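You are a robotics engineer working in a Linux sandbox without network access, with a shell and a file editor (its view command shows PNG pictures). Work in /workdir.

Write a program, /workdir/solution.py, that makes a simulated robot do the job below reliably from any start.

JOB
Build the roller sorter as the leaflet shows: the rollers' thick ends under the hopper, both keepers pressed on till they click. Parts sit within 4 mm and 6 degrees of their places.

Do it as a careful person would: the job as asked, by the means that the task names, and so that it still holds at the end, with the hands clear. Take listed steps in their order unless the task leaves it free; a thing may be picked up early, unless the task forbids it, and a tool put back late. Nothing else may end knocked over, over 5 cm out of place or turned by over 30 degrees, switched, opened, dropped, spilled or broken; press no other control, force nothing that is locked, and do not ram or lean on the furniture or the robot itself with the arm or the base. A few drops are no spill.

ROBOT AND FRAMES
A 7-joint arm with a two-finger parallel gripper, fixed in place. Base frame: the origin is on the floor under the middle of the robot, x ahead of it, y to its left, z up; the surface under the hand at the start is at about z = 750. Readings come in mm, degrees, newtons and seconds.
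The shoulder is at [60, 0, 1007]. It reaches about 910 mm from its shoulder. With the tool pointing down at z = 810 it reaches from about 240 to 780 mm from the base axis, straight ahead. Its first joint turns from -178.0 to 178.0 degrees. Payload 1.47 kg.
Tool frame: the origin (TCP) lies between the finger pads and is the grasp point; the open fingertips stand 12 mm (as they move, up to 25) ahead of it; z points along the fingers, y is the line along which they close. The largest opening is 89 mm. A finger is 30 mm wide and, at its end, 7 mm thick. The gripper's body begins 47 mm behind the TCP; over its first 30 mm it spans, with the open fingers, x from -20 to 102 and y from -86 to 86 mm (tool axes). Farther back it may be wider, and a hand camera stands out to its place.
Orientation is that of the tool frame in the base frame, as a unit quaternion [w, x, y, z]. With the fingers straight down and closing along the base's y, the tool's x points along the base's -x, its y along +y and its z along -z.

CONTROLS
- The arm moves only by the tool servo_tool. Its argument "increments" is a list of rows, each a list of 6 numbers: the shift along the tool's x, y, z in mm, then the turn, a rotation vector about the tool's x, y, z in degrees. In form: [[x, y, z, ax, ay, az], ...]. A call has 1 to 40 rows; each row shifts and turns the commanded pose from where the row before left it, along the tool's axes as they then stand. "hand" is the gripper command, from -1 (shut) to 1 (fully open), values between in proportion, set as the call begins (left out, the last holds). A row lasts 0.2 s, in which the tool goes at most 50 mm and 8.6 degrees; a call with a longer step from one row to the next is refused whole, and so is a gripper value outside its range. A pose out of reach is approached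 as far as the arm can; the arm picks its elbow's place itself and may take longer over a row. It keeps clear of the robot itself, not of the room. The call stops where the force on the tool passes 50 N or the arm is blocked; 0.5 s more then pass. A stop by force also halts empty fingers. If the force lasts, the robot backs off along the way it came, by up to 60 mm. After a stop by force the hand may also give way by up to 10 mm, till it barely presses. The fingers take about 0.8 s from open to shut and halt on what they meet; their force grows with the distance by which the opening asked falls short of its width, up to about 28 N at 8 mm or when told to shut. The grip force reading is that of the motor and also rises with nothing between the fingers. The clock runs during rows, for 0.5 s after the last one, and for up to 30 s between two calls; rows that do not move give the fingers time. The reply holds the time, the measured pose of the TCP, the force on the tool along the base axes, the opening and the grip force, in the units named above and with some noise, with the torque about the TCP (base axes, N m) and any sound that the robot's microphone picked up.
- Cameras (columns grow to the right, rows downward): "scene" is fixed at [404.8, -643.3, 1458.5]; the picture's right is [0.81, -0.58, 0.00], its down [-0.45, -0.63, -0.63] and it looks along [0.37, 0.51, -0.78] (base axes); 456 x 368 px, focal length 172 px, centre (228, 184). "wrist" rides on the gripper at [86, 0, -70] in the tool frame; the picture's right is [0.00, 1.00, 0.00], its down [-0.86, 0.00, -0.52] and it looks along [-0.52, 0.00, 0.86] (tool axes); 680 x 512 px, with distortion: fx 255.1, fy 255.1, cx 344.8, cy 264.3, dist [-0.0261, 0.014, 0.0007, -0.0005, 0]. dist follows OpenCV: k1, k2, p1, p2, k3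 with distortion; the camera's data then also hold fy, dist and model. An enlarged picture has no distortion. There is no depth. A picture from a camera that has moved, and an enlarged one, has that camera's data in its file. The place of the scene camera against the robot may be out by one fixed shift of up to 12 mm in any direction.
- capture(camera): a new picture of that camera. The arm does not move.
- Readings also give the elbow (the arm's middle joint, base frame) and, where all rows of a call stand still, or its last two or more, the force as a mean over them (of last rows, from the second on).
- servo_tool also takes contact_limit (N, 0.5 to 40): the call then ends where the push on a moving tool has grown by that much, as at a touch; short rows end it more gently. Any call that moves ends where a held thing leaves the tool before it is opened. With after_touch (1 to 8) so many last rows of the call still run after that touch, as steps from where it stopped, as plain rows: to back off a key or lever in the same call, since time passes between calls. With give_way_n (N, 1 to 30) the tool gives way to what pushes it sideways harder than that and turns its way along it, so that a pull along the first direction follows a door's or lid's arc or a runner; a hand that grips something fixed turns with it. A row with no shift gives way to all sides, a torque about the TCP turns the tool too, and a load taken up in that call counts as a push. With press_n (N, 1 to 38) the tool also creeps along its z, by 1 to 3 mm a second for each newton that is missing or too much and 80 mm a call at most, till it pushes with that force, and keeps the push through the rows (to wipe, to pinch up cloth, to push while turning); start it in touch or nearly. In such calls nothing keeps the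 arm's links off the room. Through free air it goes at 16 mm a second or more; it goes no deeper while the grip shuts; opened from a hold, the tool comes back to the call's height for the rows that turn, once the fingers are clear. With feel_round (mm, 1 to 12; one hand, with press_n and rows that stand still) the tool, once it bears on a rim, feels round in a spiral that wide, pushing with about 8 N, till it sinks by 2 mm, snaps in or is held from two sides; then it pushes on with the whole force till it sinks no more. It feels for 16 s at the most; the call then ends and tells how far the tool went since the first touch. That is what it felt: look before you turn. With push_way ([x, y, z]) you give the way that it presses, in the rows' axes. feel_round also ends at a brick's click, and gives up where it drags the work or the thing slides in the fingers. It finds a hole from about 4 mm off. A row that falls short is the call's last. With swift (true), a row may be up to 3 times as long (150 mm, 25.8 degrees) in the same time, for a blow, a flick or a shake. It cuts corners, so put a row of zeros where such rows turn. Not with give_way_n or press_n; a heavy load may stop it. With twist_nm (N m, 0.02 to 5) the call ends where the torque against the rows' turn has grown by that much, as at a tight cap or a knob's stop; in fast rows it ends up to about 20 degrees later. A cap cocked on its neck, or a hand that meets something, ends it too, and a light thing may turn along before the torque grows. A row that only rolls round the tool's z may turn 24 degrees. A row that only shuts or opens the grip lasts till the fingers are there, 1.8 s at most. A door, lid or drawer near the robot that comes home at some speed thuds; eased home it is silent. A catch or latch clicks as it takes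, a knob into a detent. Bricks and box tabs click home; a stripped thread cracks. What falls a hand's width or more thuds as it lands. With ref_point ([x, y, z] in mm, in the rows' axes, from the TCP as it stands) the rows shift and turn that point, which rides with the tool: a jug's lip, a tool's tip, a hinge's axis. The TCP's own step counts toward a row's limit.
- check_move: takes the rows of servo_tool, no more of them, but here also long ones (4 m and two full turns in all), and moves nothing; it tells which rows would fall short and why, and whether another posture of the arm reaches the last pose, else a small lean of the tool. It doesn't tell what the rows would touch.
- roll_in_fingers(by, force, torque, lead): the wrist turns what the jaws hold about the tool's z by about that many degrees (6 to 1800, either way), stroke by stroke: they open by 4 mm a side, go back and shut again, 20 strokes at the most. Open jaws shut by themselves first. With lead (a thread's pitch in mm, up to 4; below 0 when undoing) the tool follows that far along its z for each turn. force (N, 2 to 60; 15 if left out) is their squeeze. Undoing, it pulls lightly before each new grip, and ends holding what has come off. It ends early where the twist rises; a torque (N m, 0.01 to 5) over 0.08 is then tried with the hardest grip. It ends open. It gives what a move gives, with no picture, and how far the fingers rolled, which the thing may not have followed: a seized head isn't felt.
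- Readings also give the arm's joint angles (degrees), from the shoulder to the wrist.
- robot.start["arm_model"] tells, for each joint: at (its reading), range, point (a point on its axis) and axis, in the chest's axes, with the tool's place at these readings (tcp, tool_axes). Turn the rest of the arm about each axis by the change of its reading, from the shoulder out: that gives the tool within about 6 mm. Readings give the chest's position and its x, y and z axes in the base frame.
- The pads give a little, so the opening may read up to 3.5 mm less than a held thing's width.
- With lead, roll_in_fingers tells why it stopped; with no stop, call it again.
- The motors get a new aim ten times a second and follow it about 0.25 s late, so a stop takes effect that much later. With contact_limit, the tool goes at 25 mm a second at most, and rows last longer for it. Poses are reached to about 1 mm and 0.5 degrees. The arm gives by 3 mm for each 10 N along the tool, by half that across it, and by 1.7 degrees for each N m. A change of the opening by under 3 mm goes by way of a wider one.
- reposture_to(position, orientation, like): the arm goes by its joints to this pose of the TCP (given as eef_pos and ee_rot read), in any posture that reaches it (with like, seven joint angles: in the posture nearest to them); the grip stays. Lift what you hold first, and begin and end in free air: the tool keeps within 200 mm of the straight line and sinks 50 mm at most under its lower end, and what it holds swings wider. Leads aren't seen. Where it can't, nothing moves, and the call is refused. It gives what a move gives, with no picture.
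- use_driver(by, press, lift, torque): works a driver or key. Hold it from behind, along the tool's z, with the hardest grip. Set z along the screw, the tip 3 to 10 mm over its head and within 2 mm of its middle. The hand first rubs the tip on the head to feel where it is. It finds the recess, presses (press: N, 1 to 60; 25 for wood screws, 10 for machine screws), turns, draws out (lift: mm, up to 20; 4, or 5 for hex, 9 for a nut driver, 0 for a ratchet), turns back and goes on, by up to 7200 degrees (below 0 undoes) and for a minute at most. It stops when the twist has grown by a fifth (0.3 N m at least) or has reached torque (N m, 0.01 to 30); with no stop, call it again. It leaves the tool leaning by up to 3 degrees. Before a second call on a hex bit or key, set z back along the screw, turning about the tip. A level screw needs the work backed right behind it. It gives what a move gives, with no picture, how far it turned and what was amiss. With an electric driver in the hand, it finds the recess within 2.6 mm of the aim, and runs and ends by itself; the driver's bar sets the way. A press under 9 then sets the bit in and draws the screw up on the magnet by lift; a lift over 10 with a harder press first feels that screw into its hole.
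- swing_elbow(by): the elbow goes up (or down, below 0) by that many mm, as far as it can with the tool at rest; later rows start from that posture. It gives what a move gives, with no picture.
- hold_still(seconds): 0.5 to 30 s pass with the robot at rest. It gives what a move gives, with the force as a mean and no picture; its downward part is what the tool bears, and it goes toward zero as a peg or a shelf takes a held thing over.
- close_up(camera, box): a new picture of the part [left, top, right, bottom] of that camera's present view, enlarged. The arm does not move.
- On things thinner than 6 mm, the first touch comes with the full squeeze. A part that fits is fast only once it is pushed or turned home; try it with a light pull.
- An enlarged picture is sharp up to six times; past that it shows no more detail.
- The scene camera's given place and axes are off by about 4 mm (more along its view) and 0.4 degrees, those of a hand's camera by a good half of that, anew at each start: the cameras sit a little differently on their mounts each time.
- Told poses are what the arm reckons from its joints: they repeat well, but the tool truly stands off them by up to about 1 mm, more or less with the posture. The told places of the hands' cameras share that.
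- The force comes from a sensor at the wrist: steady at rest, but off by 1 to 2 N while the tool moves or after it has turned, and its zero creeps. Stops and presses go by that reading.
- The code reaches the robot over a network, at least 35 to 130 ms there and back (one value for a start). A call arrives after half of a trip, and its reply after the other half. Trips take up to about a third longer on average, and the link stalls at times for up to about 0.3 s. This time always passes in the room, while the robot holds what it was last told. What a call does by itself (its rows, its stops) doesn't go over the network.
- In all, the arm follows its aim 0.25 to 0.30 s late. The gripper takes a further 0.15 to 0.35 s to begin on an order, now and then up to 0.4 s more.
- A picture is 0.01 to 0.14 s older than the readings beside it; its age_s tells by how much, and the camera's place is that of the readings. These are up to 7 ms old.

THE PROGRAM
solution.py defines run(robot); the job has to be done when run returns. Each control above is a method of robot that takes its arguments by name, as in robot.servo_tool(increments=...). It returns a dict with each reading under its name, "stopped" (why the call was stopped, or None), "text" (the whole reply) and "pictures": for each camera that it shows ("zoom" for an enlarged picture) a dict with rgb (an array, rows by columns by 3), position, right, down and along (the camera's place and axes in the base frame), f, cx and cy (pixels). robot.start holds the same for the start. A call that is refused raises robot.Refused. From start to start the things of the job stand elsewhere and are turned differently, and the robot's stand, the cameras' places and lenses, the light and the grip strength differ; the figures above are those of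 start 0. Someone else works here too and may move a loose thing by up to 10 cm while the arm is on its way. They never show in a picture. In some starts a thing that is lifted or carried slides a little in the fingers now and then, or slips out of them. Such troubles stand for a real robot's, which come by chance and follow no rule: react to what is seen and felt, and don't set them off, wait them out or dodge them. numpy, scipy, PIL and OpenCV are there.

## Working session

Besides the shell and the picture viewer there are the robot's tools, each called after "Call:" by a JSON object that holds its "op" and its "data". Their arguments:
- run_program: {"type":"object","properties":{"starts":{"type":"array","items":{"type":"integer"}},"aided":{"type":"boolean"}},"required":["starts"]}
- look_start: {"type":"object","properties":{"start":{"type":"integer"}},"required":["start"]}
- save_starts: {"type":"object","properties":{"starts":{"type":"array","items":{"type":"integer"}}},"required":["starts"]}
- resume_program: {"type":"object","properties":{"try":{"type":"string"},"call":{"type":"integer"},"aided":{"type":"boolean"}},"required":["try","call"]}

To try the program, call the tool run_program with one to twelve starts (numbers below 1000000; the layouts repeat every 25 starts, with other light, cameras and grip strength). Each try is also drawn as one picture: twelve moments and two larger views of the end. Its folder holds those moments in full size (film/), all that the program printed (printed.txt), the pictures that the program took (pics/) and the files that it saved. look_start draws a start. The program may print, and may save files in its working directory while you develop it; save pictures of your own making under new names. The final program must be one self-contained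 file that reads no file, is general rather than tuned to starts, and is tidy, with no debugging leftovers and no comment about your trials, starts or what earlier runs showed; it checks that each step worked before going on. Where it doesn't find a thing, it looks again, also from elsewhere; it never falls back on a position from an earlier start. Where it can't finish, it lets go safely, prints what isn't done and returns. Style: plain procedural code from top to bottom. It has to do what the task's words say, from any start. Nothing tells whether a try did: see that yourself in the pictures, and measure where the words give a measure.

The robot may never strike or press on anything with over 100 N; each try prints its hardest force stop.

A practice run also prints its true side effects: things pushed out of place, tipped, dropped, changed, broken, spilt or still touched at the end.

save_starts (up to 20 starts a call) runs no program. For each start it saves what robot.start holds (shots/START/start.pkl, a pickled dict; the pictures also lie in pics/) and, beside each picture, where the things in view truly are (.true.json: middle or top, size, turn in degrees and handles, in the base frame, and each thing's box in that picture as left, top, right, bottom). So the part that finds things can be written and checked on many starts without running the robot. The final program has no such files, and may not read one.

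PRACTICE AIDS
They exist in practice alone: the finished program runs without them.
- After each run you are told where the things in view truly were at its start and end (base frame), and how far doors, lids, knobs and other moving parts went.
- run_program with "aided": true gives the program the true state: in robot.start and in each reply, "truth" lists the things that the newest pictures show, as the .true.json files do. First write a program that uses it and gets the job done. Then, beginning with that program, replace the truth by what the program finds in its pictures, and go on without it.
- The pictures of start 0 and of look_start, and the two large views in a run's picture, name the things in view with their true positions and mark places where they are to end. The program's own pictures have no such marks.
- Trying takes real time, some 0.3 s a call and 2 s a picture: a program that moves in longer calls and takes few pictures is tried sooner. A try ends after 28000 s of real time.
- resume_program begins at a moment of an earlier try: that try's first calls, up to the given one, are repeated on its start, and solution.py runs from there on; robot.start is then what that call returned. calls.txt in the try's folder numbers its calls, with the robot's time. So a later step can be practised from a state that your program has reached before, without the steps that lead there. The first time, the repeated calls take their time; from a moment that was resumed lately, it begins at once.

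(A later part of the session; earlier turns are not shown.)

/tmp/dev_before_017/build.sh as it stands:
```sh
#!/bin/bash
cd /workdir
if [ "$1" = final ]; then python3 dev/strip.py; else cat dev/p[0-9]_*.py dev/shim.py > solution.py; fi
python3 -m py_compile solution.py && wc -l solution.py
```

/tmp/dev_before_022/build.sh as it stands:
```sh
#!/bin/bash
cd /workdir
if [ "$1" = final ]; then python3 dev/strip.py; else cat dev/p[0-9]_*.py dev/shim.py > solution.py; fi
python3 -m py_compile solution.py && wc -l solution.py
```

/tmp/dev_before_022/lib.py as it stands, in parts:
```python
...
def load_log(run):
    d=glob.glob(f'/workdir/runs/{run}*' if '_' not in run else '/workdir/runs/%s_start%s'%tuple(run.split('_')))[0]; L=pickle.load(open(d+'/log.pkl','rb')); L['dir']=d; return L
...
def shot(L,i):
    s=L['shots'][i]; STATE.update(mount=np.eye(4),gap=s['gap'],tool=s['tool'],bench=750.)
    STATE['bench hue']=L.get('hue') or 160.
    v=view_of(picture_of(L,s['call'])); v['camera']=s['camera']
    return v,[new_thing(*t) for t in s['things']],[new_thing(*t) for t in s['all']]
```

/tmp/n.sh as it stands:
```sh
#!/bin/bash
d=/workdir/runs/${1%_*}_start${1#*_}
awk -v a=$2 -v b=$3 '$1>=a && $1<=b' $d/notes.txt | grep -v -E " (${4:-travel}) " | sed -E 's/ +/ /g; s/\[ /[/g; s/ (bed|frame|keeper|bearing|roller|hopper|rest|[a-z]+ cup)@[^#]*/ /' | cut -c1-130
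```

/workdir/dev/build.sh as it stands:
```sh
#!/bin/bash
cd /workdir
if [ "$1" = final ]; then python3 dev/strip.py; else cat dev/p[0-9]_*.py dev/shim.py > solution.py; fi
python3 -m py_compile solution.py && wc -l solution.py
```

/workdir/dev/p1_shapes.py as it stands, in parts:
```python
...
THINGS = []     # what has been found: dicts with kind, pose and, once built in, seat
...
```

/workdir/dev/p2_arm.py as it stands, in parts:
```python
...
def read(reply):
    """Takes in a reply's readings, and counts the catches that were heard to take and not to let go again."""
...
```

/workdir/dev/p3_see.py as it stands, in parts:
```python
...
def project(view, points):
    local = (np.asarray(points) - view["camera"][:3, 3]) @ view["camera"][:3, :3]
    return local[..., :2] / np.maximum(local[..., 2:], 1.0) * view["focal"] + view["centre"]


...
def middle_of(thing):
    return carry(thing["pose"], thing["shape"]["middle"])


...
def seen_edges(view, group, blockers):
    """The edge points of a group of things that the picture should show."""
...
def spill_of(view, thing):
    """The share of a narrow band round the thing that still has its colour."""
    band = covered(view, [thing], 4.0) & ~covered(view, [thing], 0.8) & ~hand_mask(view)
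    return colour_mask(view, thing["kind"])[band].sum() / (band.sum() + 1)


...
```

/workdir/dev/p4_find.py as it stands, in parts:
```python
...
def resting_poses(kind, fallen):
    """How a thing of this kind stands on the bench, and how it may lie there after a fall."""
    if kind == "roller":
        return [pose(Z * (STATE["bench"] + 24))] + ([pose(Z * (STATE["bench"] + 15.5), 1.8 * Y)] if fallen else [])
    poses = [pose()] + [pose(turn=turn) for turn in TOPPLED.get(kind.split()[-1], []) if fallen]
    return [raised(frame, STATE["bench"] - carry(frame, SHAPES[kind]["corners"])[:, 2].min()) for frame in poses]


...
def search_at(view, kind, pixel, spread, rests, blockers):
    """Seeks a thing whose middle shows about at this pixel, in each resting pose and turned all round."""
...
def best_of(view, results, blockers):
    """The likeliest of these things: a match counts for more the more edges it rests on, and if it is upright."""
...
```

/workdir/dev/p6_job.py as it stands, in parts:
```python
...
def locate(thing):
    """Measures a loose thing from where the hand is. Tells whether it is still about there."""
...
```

View /tmp/m.png

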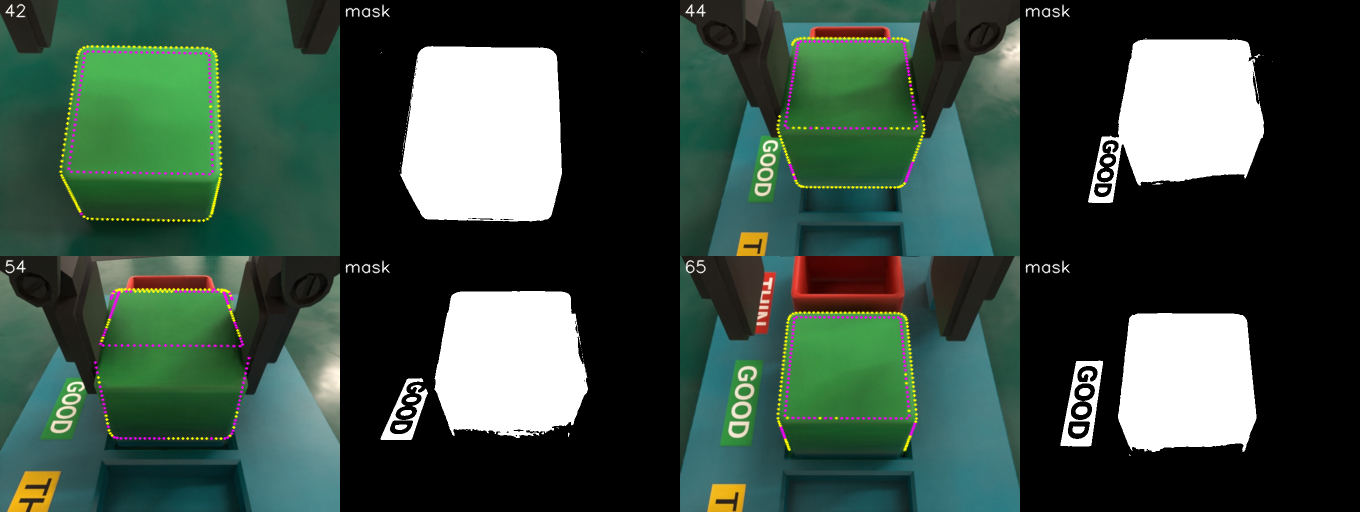

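```bash
cd /workdir; export OMP_NUM_THREADS=1; /tmp/n.sh 014_158 68 116 "travel|seat|sorter"; cat > /tmp/gc2.py <<'E'
exec(open('/workdir/dev/lib.py').read())
L=load_log('014_158')
for i,s in enumerate(L['shots']):
  if 36<=i<=58 and s['tag'] in('locate','found') and s['things'][0][0]=='green cup':
    v,th,al=shot(L,i); t=th[0]; THINGS[:]=al+[t]
    take_close=lambda p: v
    rs=search_at(v,t['kind'],project(v,middle_of(t)),8,resting_poses(t['kind'],True),al)
    print(i,s['tag'],[(round(m,2),round(spill_of(v,r),2),round(seen_edges(v,[r],al)[2].sum())) for r,m in rs], best_of(v,rs,al)[0]['pose'][2,:3])
    print('  locate',locate(t),t['pose'][2,:3])
E
python3 /tmp/gc2.py
```

```text
68 shut 38.10 52 [0.2 -0.2 0.2]
69 MISSED 
70 plan green cup 52 0.01 0.22 True [399.16 -298. 795.92]
72 locate 0.00 #35
72 LOST 
73 seek green cup [399.16 -298. 750.83]
75 found green cup 1.00 0.00 #36
75 plan green cup 54 29.97 60.00 False [345.34 -244.68 779.01]
78 locate 0.99 #37
78 plan green cup 54 30.00 60.00 False [345.37 -244.57 779.39]
80 locate 0.99 #38
83 down [0.4 0.35 0.3 ] [-0.4 0. 0.3]
84 shut 54.30 54 [-0.4 0.2 0.9]
85 lifted 54.30 [-0.3 0.2 -0.3]
89 held 1.00 [0.93 0.04 0.58] [-0.05 0.22 0.07] #39
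91 lowered 0.61 [0.2 0.4 0.7] 0
93 plan green cup 54 60.00 30.00 False [397.74 -267.17 783.67]
98 locate 0.88 #40
101 down [-0.03 0.19 0.24] [0.1 0.3 0. ]
102 shut 54.00 54 [0. 0.1 0.3]
103 lifted 54.00 [0.3 0.1 -0.3]
107 SLID 0.88 [-6.7 0.38 7.73] [-0.01 11.91 0.02] #41
109 lowered -0.39 [0. -0.3 0.8] 0
111 plan green cup 52 0.00 0.22 True [410. -250. 795.14]
114 locate 0.57 #42
36 found [(0.94, np.float64(0.0), 235), (0.83, np.float64(0.05), 141), (0.92, np.float64(0.02), 141), (0.99, np.float64(0.0), 141)] [-0.  0.  1.]
  locate True [-0.  0. -1.]
37 locate [(0.89, np.float64(0.0), 217), (0.78, np.float64(0.12), 111), (0.81, np.float64(0.07), 109), (0.99, np.float64(0.0), 134)] [-0. -0.  1.]
  locate True [-0. -0. -1.]
38 locate [(0.91, np.float64(0.0), 219), (0.79, np.float64(0.14), 111), (0.82, np.float64(0.08), 111), (0.98, np.float64(0.0), 135)] [0.   0.01 1.  ]
  locate True [-0. -0. -1.]
40 locate [(0.53, np.float64(0.16), 203), (1.0, np.float64(0.07), 103), (0.95, np.float64(0.16), 101), (0.65, np.float64(0.22), 109)] [ 0.  1. -0.]
  locate True [-0.  1.  0.]
42 locate [(0.57, np.float64(0.0), 210), (0.53, np.float64(0.23), 113), (0.53, np.float64(0.11), 112), (1.0, np.float64(0.0), 117)] [-0. -0. -1.]
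  locate True [-0. -0. -1.]
57 locate [(0.61, np.float64(0.0), 210), (0.45, np.float64(0.19), 115), (0.51, np.float64(0.12), 113), (1.0, np.float64(0.0), 117)] [ 0.  0. -1.]
  locate True [ 0.  0. -1.]
```

```bash
cd /workdir; dev/build.sh
```

```text
1939 solution.py
```

Call:
{"op": "run_program", "data": {"starts": [175,178,184,185,201,202], "aided": true}}

```text
start 175: the program ran to its end; ended at 718 s after 423 calls; force stops 0; side effects: none; picture: runs/022_start175/film.png
truly, at the start (base frame, mm): sorter bed middle [499.0, -9.0, 817.0], turned 132.0 degrees; red catch cup middle [719.0, -376.0, 771.0], turned -24.0 degrees; green catch cup middle [702.0, -56.0, 771.0], turned 63.0 degrees; yellow catch cup middle [419.0, -383.0, 771.0], turned -156.0 degrees; end frame middle [582.0, 230.0, 796.0], turned -69.0 degrees; bronze bearing middle [661.0, 217.0, 760.0], turned -97.0 degrees; bronze bearing middle [666.0, 285.0, 760.0], turned -47.0 degrees; end frame middle [480.0, 249.0, 796.0], turned -86.0 degrees; bronze bearing middle [343.0, 179.0, 760.0], turned 96.0 degrees; bronze bearing middle [563.0, 335.0, 760.0], turned -38.0 degrees; stepped roller middle [599.0, -232.0, 773.0], turned 94.0 degrees; stepped roller middle [604.0, -293.0, 773.0], turned 94.0 degrees; blue hopper middle [829.0, 271.0, 772.0], turned -51.0 degrees; orange keeper middle [363.0, 343.0, 756.0], turned -128.0 degrees; orange keeper middle [510.0, 436.0, 756.0], turned 156.0 degrees; roller rest middle [608.0, -261.0, 763.0], turned 4.0 degrees
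truly, at the end (base frame, mm): sorter bed middle [499.0, -9.0, 817.0], turned 132.0 degrees; red catch cup middle [541.0, -56.0, 779.0], turned -48.0 degrees; green catch cup middle [498.0, -9.0, 779.0], turned -48.0 degrees; yellow catch cup middle [456.0, 38.0, 779.0], turned 132.0 degrees; end frame middle [574.0, -92.0, 804.0], turned -48.0 degrees; bronze bearing middle [559.0, -106.0, 830.0], turned -48.0 degrees; bronze bearing middle [438.0, 87.0, 830.0], turned -48.0 degrees; end frame middle [423.0, 73.0, 805.0], turned -48.0 degrees; bronze bearing middle [590.0, -79.0, 830.0], turned 132.0 degrees; bronze bearing middle [408.0, 60.0, 830.0], turned -48.0 degrees; stepped roller middle [488.0, -28.0, 833.0], turned -138.0 degrees; stepped roller middle [518.0, -2.0, 833.0], turned -138.0 degrees; blue hopper middle [529.0, -74.0, 875.0], turned 132.0 degrees; orange keeper middle [574.0, -92.0, 846.0], turned 132.0 degrees; orange keeper middle [423.0, 73.0, 846.0], turned 132.0 degrees; roller rest middle [607.0, -258.0, 763.0], turned 6.0 degrees
truly, parts that move: second cardboard box left flap turns from -90 (shut) to 60 (open) degrees: 7 at the start, 7 to 7 on the way, 7 at the end
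The sorter is built.
calls 423 cpu 108 47 MISSED red cup|50 LOST red cup|92 SLID 0.85 [0.86|167 STOPPED servo_tool stopped|215 STUCK bearing|244 STUCK bearing|250 STUCK bearing|316 STOPPED servo_tool stopped|317 SLIPPED 0.00 [|319 LOST roller|368 HEARD snap|390 HEARD snap|414 SLID 0.96 [-0.89

start 178: the program ran to its end; ended at 728 s after 434 calls; force stops 0; side effects: none; picture: runs/022_start178/film.png
truly, at the start (base frame, mm): sorter bed middle [563.0, 2.0, 817.0], turned -86.0 degrees; red catch cup middle [725.0, -422.0, 771.0], turned -115.0 degrees; green catch cup middle [377.0, -388.0, 771.0], turned 8.0 degrees; yellow catch cup middle [620.0, -368.0, 771.0], turned 108.0 degrees; end frame middle [534.0, 232.0, 796.0], turned -88.0 degrees; bronze bearing middle [464.0, 417.0, 760.0], turned -163.0 degrees; bronze bearing middle [385.0, 261.0, 760.0], turned 54.0 degrees; end frame middle [402.0, 152.0, 796.0], turned -70.0 degrees; bronze bearing middle [777.0, 386.0, 760.0], turned 178.0 degrees; bronze bearing middle [678.0, 256.0, 760.0], turned -111.0 degrees; stepped roller middle [591.0, -210.0, 773.0], turned 100.0 degrees; stepped roller middle [601.0, -272.0, 773.0], turned 100.0 degrees; blue hopper middle [741.0, 147.0, 772.0], turned -69.0 degrees; orange keeper middle [422.0, 338.0, 756.0], turned -112.0 degrees; orange keeper middle [755.0, 272.0, 756.0], turned 121.0 degrees; roller rest middle [602.0, -239.0, 763.0], turned 10.0 degrees
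truly, at the end (base frame, mm): sorter bed middle [563.0, 2.0, 817.0], turned -86.0 degrees; red catch cup middle [559.0, 65.0, 779.0], turned -86.0 degrees; green catch cup middle [562.0, 2.0, 779.0], turned -86.0 degrees; yellow catch cup middle [566.0, -60.0, 779.0], turned 94.0 degrees; end frame middle [556.0, 114.0, 804.0], turned -86.0 degrees; bronze bearing middle [550.0, -111.0, 830.0], turned 94.0 degrees; end frame middle [570.0, -110.0, 805.0], turned -86.0 degrees; bronze bearing middle [591.0, -108.0, 830.0], turned -86.0 degrees; bronze bearing middle [576.0, 116.0, 830.0], turned -86.0 degrees; stepped roller middle [583.0, 10.0, 833.0], turned 4.0 degrees; stepped roller middle [542.0, 7.0, 833.0], turned 4.0 degrees; blue hopper middle [579.0, 72.0, 875.0], turned -86.0 degrees; orange keeper middle [570.0, -110.0, 846.0], turned 94.0 degrees; orange keeper middle [556.0, 114.0, 846.0], turned 94.0 degrees; leaflet middle [916.0, 15.0, 883.0], turned -90.0 degrees; roller rest middle [602.0, -239.0, 763.0], turned 10.0 degrees
truly, parts that move: second cardboard box left flap turns from -90 (shut) to 60 (open) degrees: 7 at the start, 7 to 7 on the way, 7 at the end
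The sorter is built.
calls 434 cpu 106 51 REFUSED reposture_to it|204 STUCK bearing|210 STUCK bearing|216 STUCK bearing|222 STUCK bearing|228 STUCK bearing|298 STUCK bearing|375 STOPPED servo_tool stopped|375 HEARD snap|399 HEARD snap|423 STOPPED servo_tool stopped

start 184: the program ran to its end; ended at 659 s after 386 calls; force stops 0; side effects: none; picture: runs/022_start184/film.png
truly, at the start (base frame, mm): sorter bed middle [598.0, -77.0, 817.0], turned -1.0 degrees; red catch cup middle [715.0, -502.0, 771.0], turned 38.0 degrees; green catch cup middle [601.0, -534.0, 771.0], turned 93.0 degrees; yellow catch cup middle [429.0, -550.0, 771.0], turned -79.0 degrees; end frame middle [504.0, 32.0, 796.0], turned -97.0 degrees; bronze bearing middle [509.0, 213.0, 760.0], turned 31.0 degrees; bronze bearing middle [469.0, 270.0, 760.0], turned -161.0 degrees; end frame middle [580.0, 120.0, 796.0], turned -94.0 degrees; bronze bearing middle [643.0, 339.0, 760.0], turned 25.0 degrees; bronze bearing middle [703.0, 186.0, 760.0], turned 136.0 degrees; stepped roller middle [558.0, -335.0, 773.0], turned 100.0 degrees; stepped roller middle [569.0, -396.0, 773.0], turned 100.0 degrees; blue hopper middle [737.0, 320.0, 772.0], turned -49.0 degrees; orange keeper middle [663.0, 62.0, 756.0], turned -106.0 degrees; orange keeper middle [549.0, 323.0, 756.0], turned 5.0 degrees
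truly, at the end (base frame, mm): sorter bed middle [598.0, -77.0, 817.0], turned -1.0 degrees; red catch cup middle [535.0, -76.0, 779.0], turned 179.0 degrees; green catch cup middle [598.0, -77.0, 779.0], turned -1.0 degrees; yellow catch cup middle [660.0, -77.0, 779.0], turned -1.0 degrees; end frame middle [486.0, -76.0, 804.0], turned 179.0 degrees; bronze bearing middle [709.0, -99.0, 830.0], turned -1.0 degrees; end frame middle [710.0, -78.0, 805.0], turned 179.0 degrees; bronze bearing middle [711.0, -58.0, 830.0], turned 179.0 degrees; bronze bearing middle [486.0, -96.0, 830.0], turned -1.0 degrees; stepped roller middle [592.0, -56.0, 833.0], turned 89.0 degrees; stepped roller middle [592.0, -98.0, 833.0], turned 89.0 degrees; blue hopper middle [530.0, -55.0, 875.0], turned -1.0 degrees; orange keeper middle [486.0, -76.0, 846.0], turned 180.0 degrees; orange keeper middle [710.0, -78.0, 846.0], turned -1.0 degrees; leaflet middle [900.0, -60.0, 883.0], turned -91.0 degrees; roller rest middle [570.0, -364.0, 763.0], turned 10.0 degrees
truly, parts that move: second cardboard box left flap turns from -90 (shut) to 60 (open) degrees: 7 at the start, 7 to 7 on the way, 7 at the end
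The sorter is built.
calls 386 cpu 94 322 STOPPED servo_tool stopped|322 HEARD snap|346 HEARD snap|369 STOPPED servo_tool stopped|371 SLID 0.95 [-8.78|371 STUCK hopper|377 SLID 0.94 [-1.27

start 185: the program ran to its end; ended at 716 s after 408 calls; force stops 0; side effects: none; picture: runs/022_start185/film.png
truly, at the start (base frame, mm): sorter bed middle [395.0, 10.0, 817.0], turned -85.0 degrees; red catch cup middle [821.0, -324.0, 771.0], turned 34.0 degrees; green catch cup middle [628.0, -92.0, 771.0], turned -10.0 degrees; yellow catch cup middle [654.0, -430.0, 771.0], turned -106.0 degrees; end frame middle [469.0, 215.0, 796.0], turned -66.0 degrees; bronze bearing middle [650.0, 141.0, 760.0], turned 120.0 degrees; bronze bearing middle [590.0, -3.0, 760.0], turned 10.0 degrees; end frame middle [647.0, 316.0, 796.0], turned -125.0 degrees; bronze bearing middle [790.0, 349.0, 760.0], turned 49.0 degrees; bronze bearing middle [421.0, 322.0, 760.0], turned -15.0 degrees; stepped roller middle [562.0, -247.0, 773.0], turned 84.0 degrees; stepped roller middle [555.0, -309.0, 773.0], turned 84.0 degrees; blue hopper middle [747.0, 189.0, 772.0], turned -176.0 degrees; orange keeper middle [542.0, 346.0, 756.0], turned -67.0 degrees; orange keeper middle [718.0, 77.0, 756.0], turned 91.0 degrees; roller rest middle [565.0, -278.0, 763.0], turned -6.0 degrees
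truly, at the end (base frame, mm): sorter bed middle [395.0, 10.0, 817.0], turned -85.0 degrees; red catch cup middle [390.0, 72.0, 779.0], turned 95.0 degrees; green catch cup middle [395.0, 10.0, 779.0], turned -85.0 degrees; yellow catch cup middle [400.0, -53.0, 779.0], turned 95.0 degrees; end frame middle [386.0, 121.0, 804.0], turned -85.0 degrees; bronze bearing middle [425.0, -100.0, 830.0], turned 95.0 degrees; end frame middle [405.0, -102.0, 805.0], turned -85.0 degrees; bronze bearing middle [385.0, -104.0, 830.0], turned -85.0 degrees; bronze bearing middle [406.0, 123.0, 830.0], turned -85.0 degrees; stepped roller middle [415.0, 18.0, 833.0], turned 5.0 degrees; stepped roller middle [374.0, 15.0, 833.0], turned 5.0 degrees; blue hopper middle [410.0, 79.0, 875.0], turned -85.0 degrees; orange keeper middle [386.0, 121.0, 846.0], turned -85.0 degrees; orange keeper middle [405.0, -102.0, 846.0], turned -85.0 degrees; roller rest middle [565.0, -279.0, 763.0], turned -7.0 degrees
truly, parts that move: second cardboard box left flap turns from -90 (shut) to 60 (open) degrees: 7 at the start, 7 to 7 on the way, 7 at the end
The sorter is built.
calls 408 cpu 112 50 REFUSED reposture_to it|354 HEARD snap|376 HEARD snap

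start 201: the program ran to its end; ended at 680 s after 386 calls; force stops 0; side effects: none; picture: runs/022_start201/film.png
truly, at the start (base frame, mm): sorter bed middle [553.0, -79.0, 817.0], turned 180.0 degrees; red catch cup middle [643.0, -502.0, 771.0], turned -14.0 degrees; green catch cup middle [441.0, -340.0, 771.0], turned -54.0 degrees; yellow catch cup middle [744.0, -137.0, 771.0], turned 97.0 degrees; end frame middle [647.0, 172.0, 796.0], turned -86.0 degrees; bronze bearing middle [765.0, 327.0, 760.0], turned 150.0 degrees; bronze bearing middle [705.0, 110.0, 760.0], turned 160.0 degrees; end frame middle [612.0, 241.0, 796.0], turned -63.0 degrees; bronze bearing middle [592.0, 319.0, 760.0], turned -49.0 degrees; bronze bearing middle [556.0, 382.0, 760.0], turned 171.0 degrees; stepped roller middle [723.0, -244.0, 773.0], turned 74.0 degrees; stepped roller middle [707.0, -304.0, 773.0], turned 74.0 degrees; blue hopper middle [786.0, 98.0, 772.0], turned -15.0 degrees; orange keeper middle [768.0, -15.0, 756.0], turned 155.0 degrees; orange keeper middle [588.0, 94.0, 756.0], turned 159.0 degrees
truly, at the end (base frame, mm): sorter bed middle [553.0, -79.0, 817.0], turned 180.0 degrees; red catch cup middle [616.0, -80.0, 779.0], turned 0.0 degrees; green catch cup middle [553.0, -79.0, 779.0], turned -1.0 degrees; yellow catch cup middle [490.0, -78.0, 779.0], turned 179.0 degrees; end frame middle [665.0, -80.0, 804.0], turned 180.0 degrees; bronze bearing middle [441.0, -58.0, 830.0], turned 0.0 degrees; bronze bearing middle [666.0, -100.0, 830.0], turned 0.0 degrees; end frame middle [441.0, -78.0, 805.0], turned 180.0 degrees; bronze bearing middle [666.0, -59.0, 830.0], turned 180.0 degrees; bronze bearing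 middle [441.0, -98.0, 830.0], turned 0.0 degrees; stepped roller middle [560.0, -100.0, 833.0], turned -90.0 degrees; stepped roller middle [560.0, -58.0, 833.0], turned -90.0 degrees; blue hopper middle [621.0, -100.0, 875.0], turned 180.0 degrees; orange keeper middle [665.0, -80.0, 846.0], turned 179.0 degrees; orange keeper middle [441.0, -78.0, 846.0], turned 180.0 degrees; roller rest middle [721.0, -275.0, 763.0], turned -16.0 degrees
truly, parts that move: second cardboard box left flap turns from -90 (shut) to 60 (open) degrees: 7 at the start, 7 to 7 on the way, 7 at the end
The sorter is built.
calls 386 cpu 106 51 REFUSED reposture_to it|322 HEARD snap|345 HEARD snap|371 SLID 0.90 [-0.65|371 STUCK hopper|374 SLID 0.87 [|377 SLID 0.88 [-0.47

start 202: the program ran to its end; ended at 721 s after 400 calls; force stops 0; side effects: none; picture: runs/022_start202/film.png
truly, at the start (base frame, mm): sorter bed middle [506.0, -90.0, 817.0], turned 23.0 degrees; red catch cup middle [732.0, -448.0, 771.0], turned 153.0 degrees; green catch cup middle [478.0, -429.0, 771.0], turned -80.0 degrees; yellow catch cup middle [627.0, -469.0, 771.0], turned 35.0 degrees; end frame middle [593.0, 128.0, 796.0], turned -69.0 degrees; bronze bearing middle [851.0, 308.0, 760.0], turned 162.0 degrees; bronze bearing middle [427.0, 355.0, 760.0], turned 112.0 degrees; end frame middle [507.0, 217.0, 796.0], turned -112.0 degrees; bronze bearing middle [706.0, 294.0, 760.0], turned 138.0 degrees; bronze bearing middle [560.0, 321.0, 760.0], turned -38.0 degrees; stepped roller middle [560.0, -276.0, 773.0], turned 79.0 degrees; stepped roller middle [548.0, -337.0, 773.0], turned 79.0 degrees; blue hopper middle [738.0, 148.0, 772.0], turned -39.0 degrees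; orange keeper middle [744.0, -79.0, 756.0], turned 137.0 degrees; orange keeper middle [423.0, 93.0, 756.0], turned -134.0 degrees
truly, at the end (base frame, mm): sorter bed middle [506.0, -90.0, 817.0], turned 23.0 degrees; red catch cup middle [447.0, -115.0, 779.0], turned 23.0 degrees; green catch cup middle [506.0, -90.0, 779.0], turned 23.0 degrees; yellow catch cup middle [564.0, -66.0, 779.0], turned -157.0 degrees; end frame middle [403.0, -133.0, 804.0], turned -157.0 degrees; bronze bearing middle [617.0, -65.0, 830.0], turned 23.0 degrees; bronze bearing middle [410.0, -152.0, 830.0], turned 23.0 degrees; end frame middle [609.0, -47.0, 805.0], turned -157.0 degrees; bronze bearing middle [601.0, -28.0, 830.0], turned 23.0 degrees; stepped roller middle [492.0, -73.0, 833.0], turned 113.0 degrees; stepped roller middle [506.0, -111.0, 833.0], turned 113.0 degrees; blue hopper middle [435.0, -97.0, 875.0], turned 23.0 degrees; orange keeper middle [609.0, -47.0, 846.0], turned 23.0 degrees; orange keeper middle [403.0, -133.0, 846.0], turned -158.0 degrees; roller rest middle [560.0, -307.0, 763.0], turned -11.0 degrees; leaflet middle [920.0, -167.0, 883.0], turned -89.0 degrees
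truly, parts that move: second cardboard box left flap turns from -90 (shut) to 60 (open) degrees: 7 at the start, 7 to 7 on the way, 7 at the end
The sorter is built.
calls 400 cpu 107 57 SLID 0.96 [1.86|109 STOPPED servo_tool stopped|182 STUCK bearing|346 HEARD snap|368 HEARD snap
```

```bash
cd /workdir; ls runs/022_start184; grep -H -E "STOPPED|REFUSED" runs/022_*/notes.txt | cut -c1-260; /tmp/n.sh 022_184 355 390 "travel|sorter"; /tmp/n.sh 022_201 358 390 "travel|sorter"
```

```text
calls.txt
film
film.png
log.pkl
notes.txt
pics
printed.txt
solution.py
runs/022_start175/notes.txt:167 STOPPED servo_tool stopped in row 3: it sank and bears again, or is held from two sides; the commanded pose is now the measured one [0.4, 0.3, -2.4]
runs/022_start175/notes.txt:316 STOPPED servo_tool stopped in row 4: the held thing left the tool; the commanded pose is now the measured one [0.4, -0.2, 0.4]
runs/022_start178/notes.txt:51 REFUSED reposture_to it found no way there; nothing moved
runs/022_start178/notes.txt:375 STOPPED servo_tool stopped in row 3: it sank and bears again, or is held from two sides; the commanded pose is now the measured one [-0.5, -0.3, 0.0]
runs/022_start178/notes.txt:423 STOPPED servo_tool stopped in row 3: it sank and bears again, or is held from two sides; the commanded pose is now the measured one [0.5, -0.1, 1.3]
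runs/022_start184/notes.txt:322 STOPPED servo_tool stopped in row 3: it sank and bears again, or is held from two sides; the commanded pose is now the measured one [-0.9, 0.5, 0.7]
runs/022_start184/notes.txt:369 STOPPED servo_tool stopped in row 3: it sank and bears again, or is held from two sides; the commanded pose is now the measured one [-0.3, -0.3, 0.8]
runs/022_start185/notes.txt:50 REFUSED reposture_to it found no way there; nothing moved
runs/022_start201/notes.txt:51 REFUSED reposture_to it found no way there; nothing moved
runs/022_start202/notes.txt:109 STOPPED servo_tool stopped in row 3: it sank and bears again, or is held from two sides; the commanded pose is now the measured one [-0.2, 0.7, 0.7]
356 down [-0.6 -0.13 0.46] [-0.1 0.1 0.3]
357 shut 54.00 54 [-0.1 0. 0.7]
358 lifted 54.00 [0. 0. -0.6]
364 held 0.91 [-0. -0.25 -0.24] [-0.01 0.06 -0.01] #153
364 seat 0.68 #154
364 off [-0.43 -0.19 56.35] [0.11 0.22 0.22]
366 held 0.93 [0.16 0.03 0.12] [-0.03 0.03 -0. ] #155
366 seat 0.68 #156
366 off [-0.01 0.61 34.59] [0.25 0.22 0.18]
368 lowered 11.81 [0.1 -0.3 -0.4] 2
369 STOPPED servo_tool stopped in row 3: it sank and bears again, or is held from two sides; the commanded pose is now the measure
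370 felt -12.71 [-0.3 -0.5 0.8]
371 SLID 0.95 [-8.78 -0. -2.18] [-0.12 25.27 -0. ] #157
371 seat 0.71 #158
371 off [0.29 -7.21 2.74] [33.41 -0.33 -0.04]
371 STUCK 
374 held 0.94 [-0.03 -0.03 0.33] [-0.03 -0.01 -0.04] #159
374 seat 0.73 #160
374 off [0.09 -0.64 35.27] [-0.02 -0.31 -0.16]
376 lowered -2.00 [-0.1 3.1 0.9] 2
377 SLID 0.94 [-1.27 -0.01 -0.75] [-0.05 3.19 -0.05] #161
377 seat 0.80 #162
377 off [0.47 -0.9 -0.28] [3.03 -0.01 0.41]
380 after 0.94 [0.53 -0.71 -0.22] [2.25 0.09 -0.18] #163
383 final 0.92 [-0. 1.02 0.97] #165
383 final 0.95 [0.23 -0.69 0.83] #166
383 final 0.96 [-0.26 0.39 0.69] #167
383 final 0.96 [0.07 0.05 0.64] #168
383 final 0.96 [0.31 -0.44 1.06] #169
383 final 0.91 [0.26 -0.41 0.02] #170
386 final 0.92 [-0.41 1.22 0.21] #172
386 final 0.95 [-0.05 -0.4 0.23] #173
386 final 0.79 [-0.4 0.42 0.78] #174
386 final 0.91 [0.04 0.15 0.84] #175
364 held 0.90 [0.95 -0.5 0.31] [0.04 0.14 -0.06] #153
364 seat 0.69 #154
364 off [-0.79 1.22 56.49] [0.07 -0.3 0.24]
366 held 0.91 [-0.3 0.16 -0.42] [-0.04 -0.11 0.08] #155
366 seat 0.73 #156
366 off [-0.4 -0.58 35.95] [-0.07 -0.15 -0.2 ]
368 lowered 7.62 [-1. 0. 0.9] 2
370 felt 4.62 [2.1 -2.2 1.6]
371 SLID 0.90 [-0.65 -0.1 -1.94] [0.01 7.77 -0.08] #157
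371 seat 0.71 #158
371 off [0.99 -3.55 11.23] [-11.15 -1.02 -0.34]
371 STUCK 
374 SLID 0.87 [0.61 0.26 -0.44] [0.19 -3.13 -0.29] #159
374 seat 0.71 #160
374 off [1.95 -0.97 33.72] [3.05 0.04 -0.3 ]
376 lowered -0.61 [2.1 1.7 1.2] 2
377 SLID 0.88 [-0.47 -0.64 -0.07] [-0.13 2.09 0.2 ] #161
377 seat 0.76 #162
377 off [0.36 -1. 0.34] [-2.2 -0.04 -0.84]
380 after 0.94 [1.15 -1. 0.35] [-2.31 -0.14 -0.1 ] #163
383 final 0.77 [-0.49 0.9 -0.14] #165
383 final 0.95 [-0.44 0.2 0.37] #166
383 final 0.90 [-0.91 0.89 -0.04] #167
383 final 0.90 [-0.09 -0.98 0.36] #168
383 final 0.88 [-0.46 0.06 0.33] #169
383 final 0.91 [-0.13 0.5 0.07] #170
386 final 0.92 [-0.63 0.43 -0.06] #172
386 final 0.79 [-0.12 -0.22 0.53] #173
386 final 0.92 [0.39 -1.09 -0.12] #174
386 final 0.86 [0.24 0.29 -0.22] #175
```

```bash
cd /workdir; /tmp/n.sh 022_178 186 240 "travel|sorter"; /tmp/n.sh 022_175 205 258 "travel|sorter|seat|held"
```

```text
188 locate 0.99 #83
191 down [-0.11 -0.17 -0. ] [0. 0.1 -0.1]
192 shut 31.90 32 [-0.1 0.2 0.2]
193 lifted 31.90 [-0.1 0.3 -1.3]
199 held 0.98 [-0.22 0.58 -0.15] [-0.03 -0.08 0.02] #86
199 seat 0.97 #87
199 off [-0.34 0.08 44.59] [-0.3 -0.09 -0.42]
201 held 1.00 [-0.07 -0.21 0.02] [0. 0.01 -0.01] #88
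201 seat 0.94 #89
201 off [-0.2 0.03 23.41] [0.05 0.13 0.25]
203 lowered 16.91 [-0.7 0.1 -1. ] 0
204 held 0.95 [-0.31 -0.02 -0.41] [-0.02 -0.08 0.02] #90
204 seat 0.96 #91
204 off [0.03 0.44 17.18] [-0.09 0.1 0.23]
204 STUCK 
207 held 0.99 [0.26 -0.18 0.34] [-0.02 0.06 0.02] #92
207 seat 0.95 #93
207 off [0.37 0.39 24.2 ] [-0.09 0.04 0.24]
209 lowered 17.70 [-1.5 -0.5 0.1] 0
210 held 0.98 [-0.15 -0.02 -0.15] [-0.02 -0.01 0.02] #94
210 seat 0.93 #95
210 off [-0.05 0.07 18.05] [-0.13 0.17 0.18]
210 STUCK 
213 held 1.00 [-0.28 0.25 -0.25] [-0.03 0. 0.03] #96
213 seat 0.93 #97
213 off [-0.07 -0.01 23.75] [-0.16 0.05 0.14]
215 lowered 17.65 [-1.3 -0.5 -0.2] 0
216 held 1.00 [-0.23 0.03 -0.17] [-0.01 0.06 0.01] #98
216 seat 0.94 #99
216 off [0.15 0.19 17.91] [-0.17 -0. 0.23]
216 STUCK 
219 held 1.00 [0.22 0.05 0.3 ] [-0.02 0.15 0.02] #100
219 seat 0.93 #101
219 off [-0.49 -0.37 24.38] [-0.16 -0.15 -0.29]
221 lowered 18.77 [0.4 -0.5 0.2] 0
222 held 1.00 [0.04 -0.2 0.02] [-0. 0.11 0. ] #102
222 seat 0.95 #103
222 off [0.9 -1.29 18.8 ] [0.19 -0.47 -0.38]
222 STUCK 
225 held 1.00 [0. 0.09 0.04] [0. 0.03 -0. ] #104
225 seat 0.94 #105
225 off [0.59 -0.05 23.9 ] [-0.15 -0.18 0.06]
227 lowered 18.00 [-0.2 0.3 -0.8] 0
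228 held 0.98 [-0.43 -0.01 -0.36] [0.01 0.07 -0.01] #106
228 seat 0.92 #107
228 off [-0.53 -0.21 18.31] [0.08 -0.46 -0.01]
228 STUCK 
231 held 1.00 [-0.16 0.24 -0.19] [0. 0.05 -0.01] #108
231 seat 0.93 #109
231 off [0.37 -0.13 23.75] [0.04 0.17 -0.11]
233 lowered -0.86 [-0.4 0. 0.6] 0
234 held 1.00 [0.2 -0.24 0.18] [-0.01 0.04 0.01] #110
234 seat 0.94 #111
234 off [0.12 0.94 -0.47] [0.03 0.27 0.08]
237 after 0.97 [-0.09 0.54 -0.5 ] [0.02 0. 0.12] #112
237 STEP bearing (112, 20, 70)
237 plan bearing 28 30.01 30.00 False [763.34 386.13 784.35]
210 off [-0.97 -0.14 45.52] [-0.39 -0.35 0.08]
212 off [-0.7 -0.06 23.02] [-0.43 -0.26 0.5 ]
214 lowered 18.91 [0.1 0. -1. ] 0
215 off [-0.84 -0.03 19.12] [0.14 0.13 0.07]
215 STUCK 
218 off [-0.01 0.28 24.42] [0.07 0.06 0.09]
220 lowered 0.22 [0.1 0. 0.5] 0
221 off [-0.48 -0.18 -0.07] [-0.02 -0.37 -0.36]
224 after 0.99 [-0.56 0.51 -0.74] [0.03 0.12 -0.42] #99
224 STEP bearing (112, 20, 70)
224 plan bearing 32 0.01 0.20 True [563.39 334.87 778.41]
228 locate 1.00 #100
231 down [0.07 0.27 -0.27] [-0.1 -0.1 0.1]
232 shut 32.00 32 [-0.4 -0.4 0. ]
233 lifted 32.00 [-0.2 0.1 -1. ]
239 off [1.05 0. 43.94] [-0.12 0.08 -0.26]
241 off [-0.2 -0.12 24.25] [-0.22 0.15 -0.23]
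243 lowered 19.95 [0.2 0.1 -0.1] 0
244 off [-1.22 -1.09 19.93] [-0.03 0.18 -0.19]
244 STUCK 
247 off [0.14 0.47 23.48] [0.06 0.18 -0.13]
249 lowered 18.49 [0.5 0.2 -0.6] 0
250 off [0.51 -0.09 18.59] [-0.33 0. -0.04]
250 STUCK 
253 off [0.3 0.36 23.73] [0.03 0.1 -0.09]
255 lowered -0.67 [-0.2 -0.2 -0.1] 0
256 off [0.28 0.29 -0.09] [0.21 -0.15 0.05]
```

```bash
cd /workdir; ls runs/022_start184/film runs/022_start184/pics | head -40; ls runs/022_start184/pics | wc -l; cat runs/022_start184/printed.txt | cut -c1-200; tail -3 runs/022_start184/calls.txt | cut -c1-200; du -sh runs; df -h /workdir | tail -1
```

```text
runs/022_start184/film:
00_0s.png
01_27s.png
02_49s.png
03_97s.png
04_128s.png
05_160s.png
06_200s.png
07_252s.png
08_313s.png
09_435s.png
10_540s.png
11_659s.png

runs/022_start184/pics:
000_scene.json
000_scene.png
000_wrist.json
000_wrist.png
002_wrist.json
002_wrist.png
003_zoom.json
003_zoom.png
004_zoom.json
004_zoom.png
006_zoom.json
006_zoom.png
007_zoom.json
007_zoom.png
009_zoom.json
009_zoom.png
010_zoom.json
010_zoom.png
011_zoom.json
011_zoom.png
012_zoom.json
012_zoom.png
013_zoom.json
013_zoom.png
015_zoom.json
268
The sorter is built.
calls 386 cpu 94 322 STOPPED servo_tool stopped|322 HEARD snap|346 HEARD snap|369 STOPPED servo_tool stopped|371 SLID 0.95 [-8.78|371 STUCK hopper|377 SLID 0.94 [-1.27
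384 658.8 s reposture_to
385 658.9 s capture
386 659.2 s close_up
3.7G	runs
/dev/vda        252G  5.3G   76G   7% /
```

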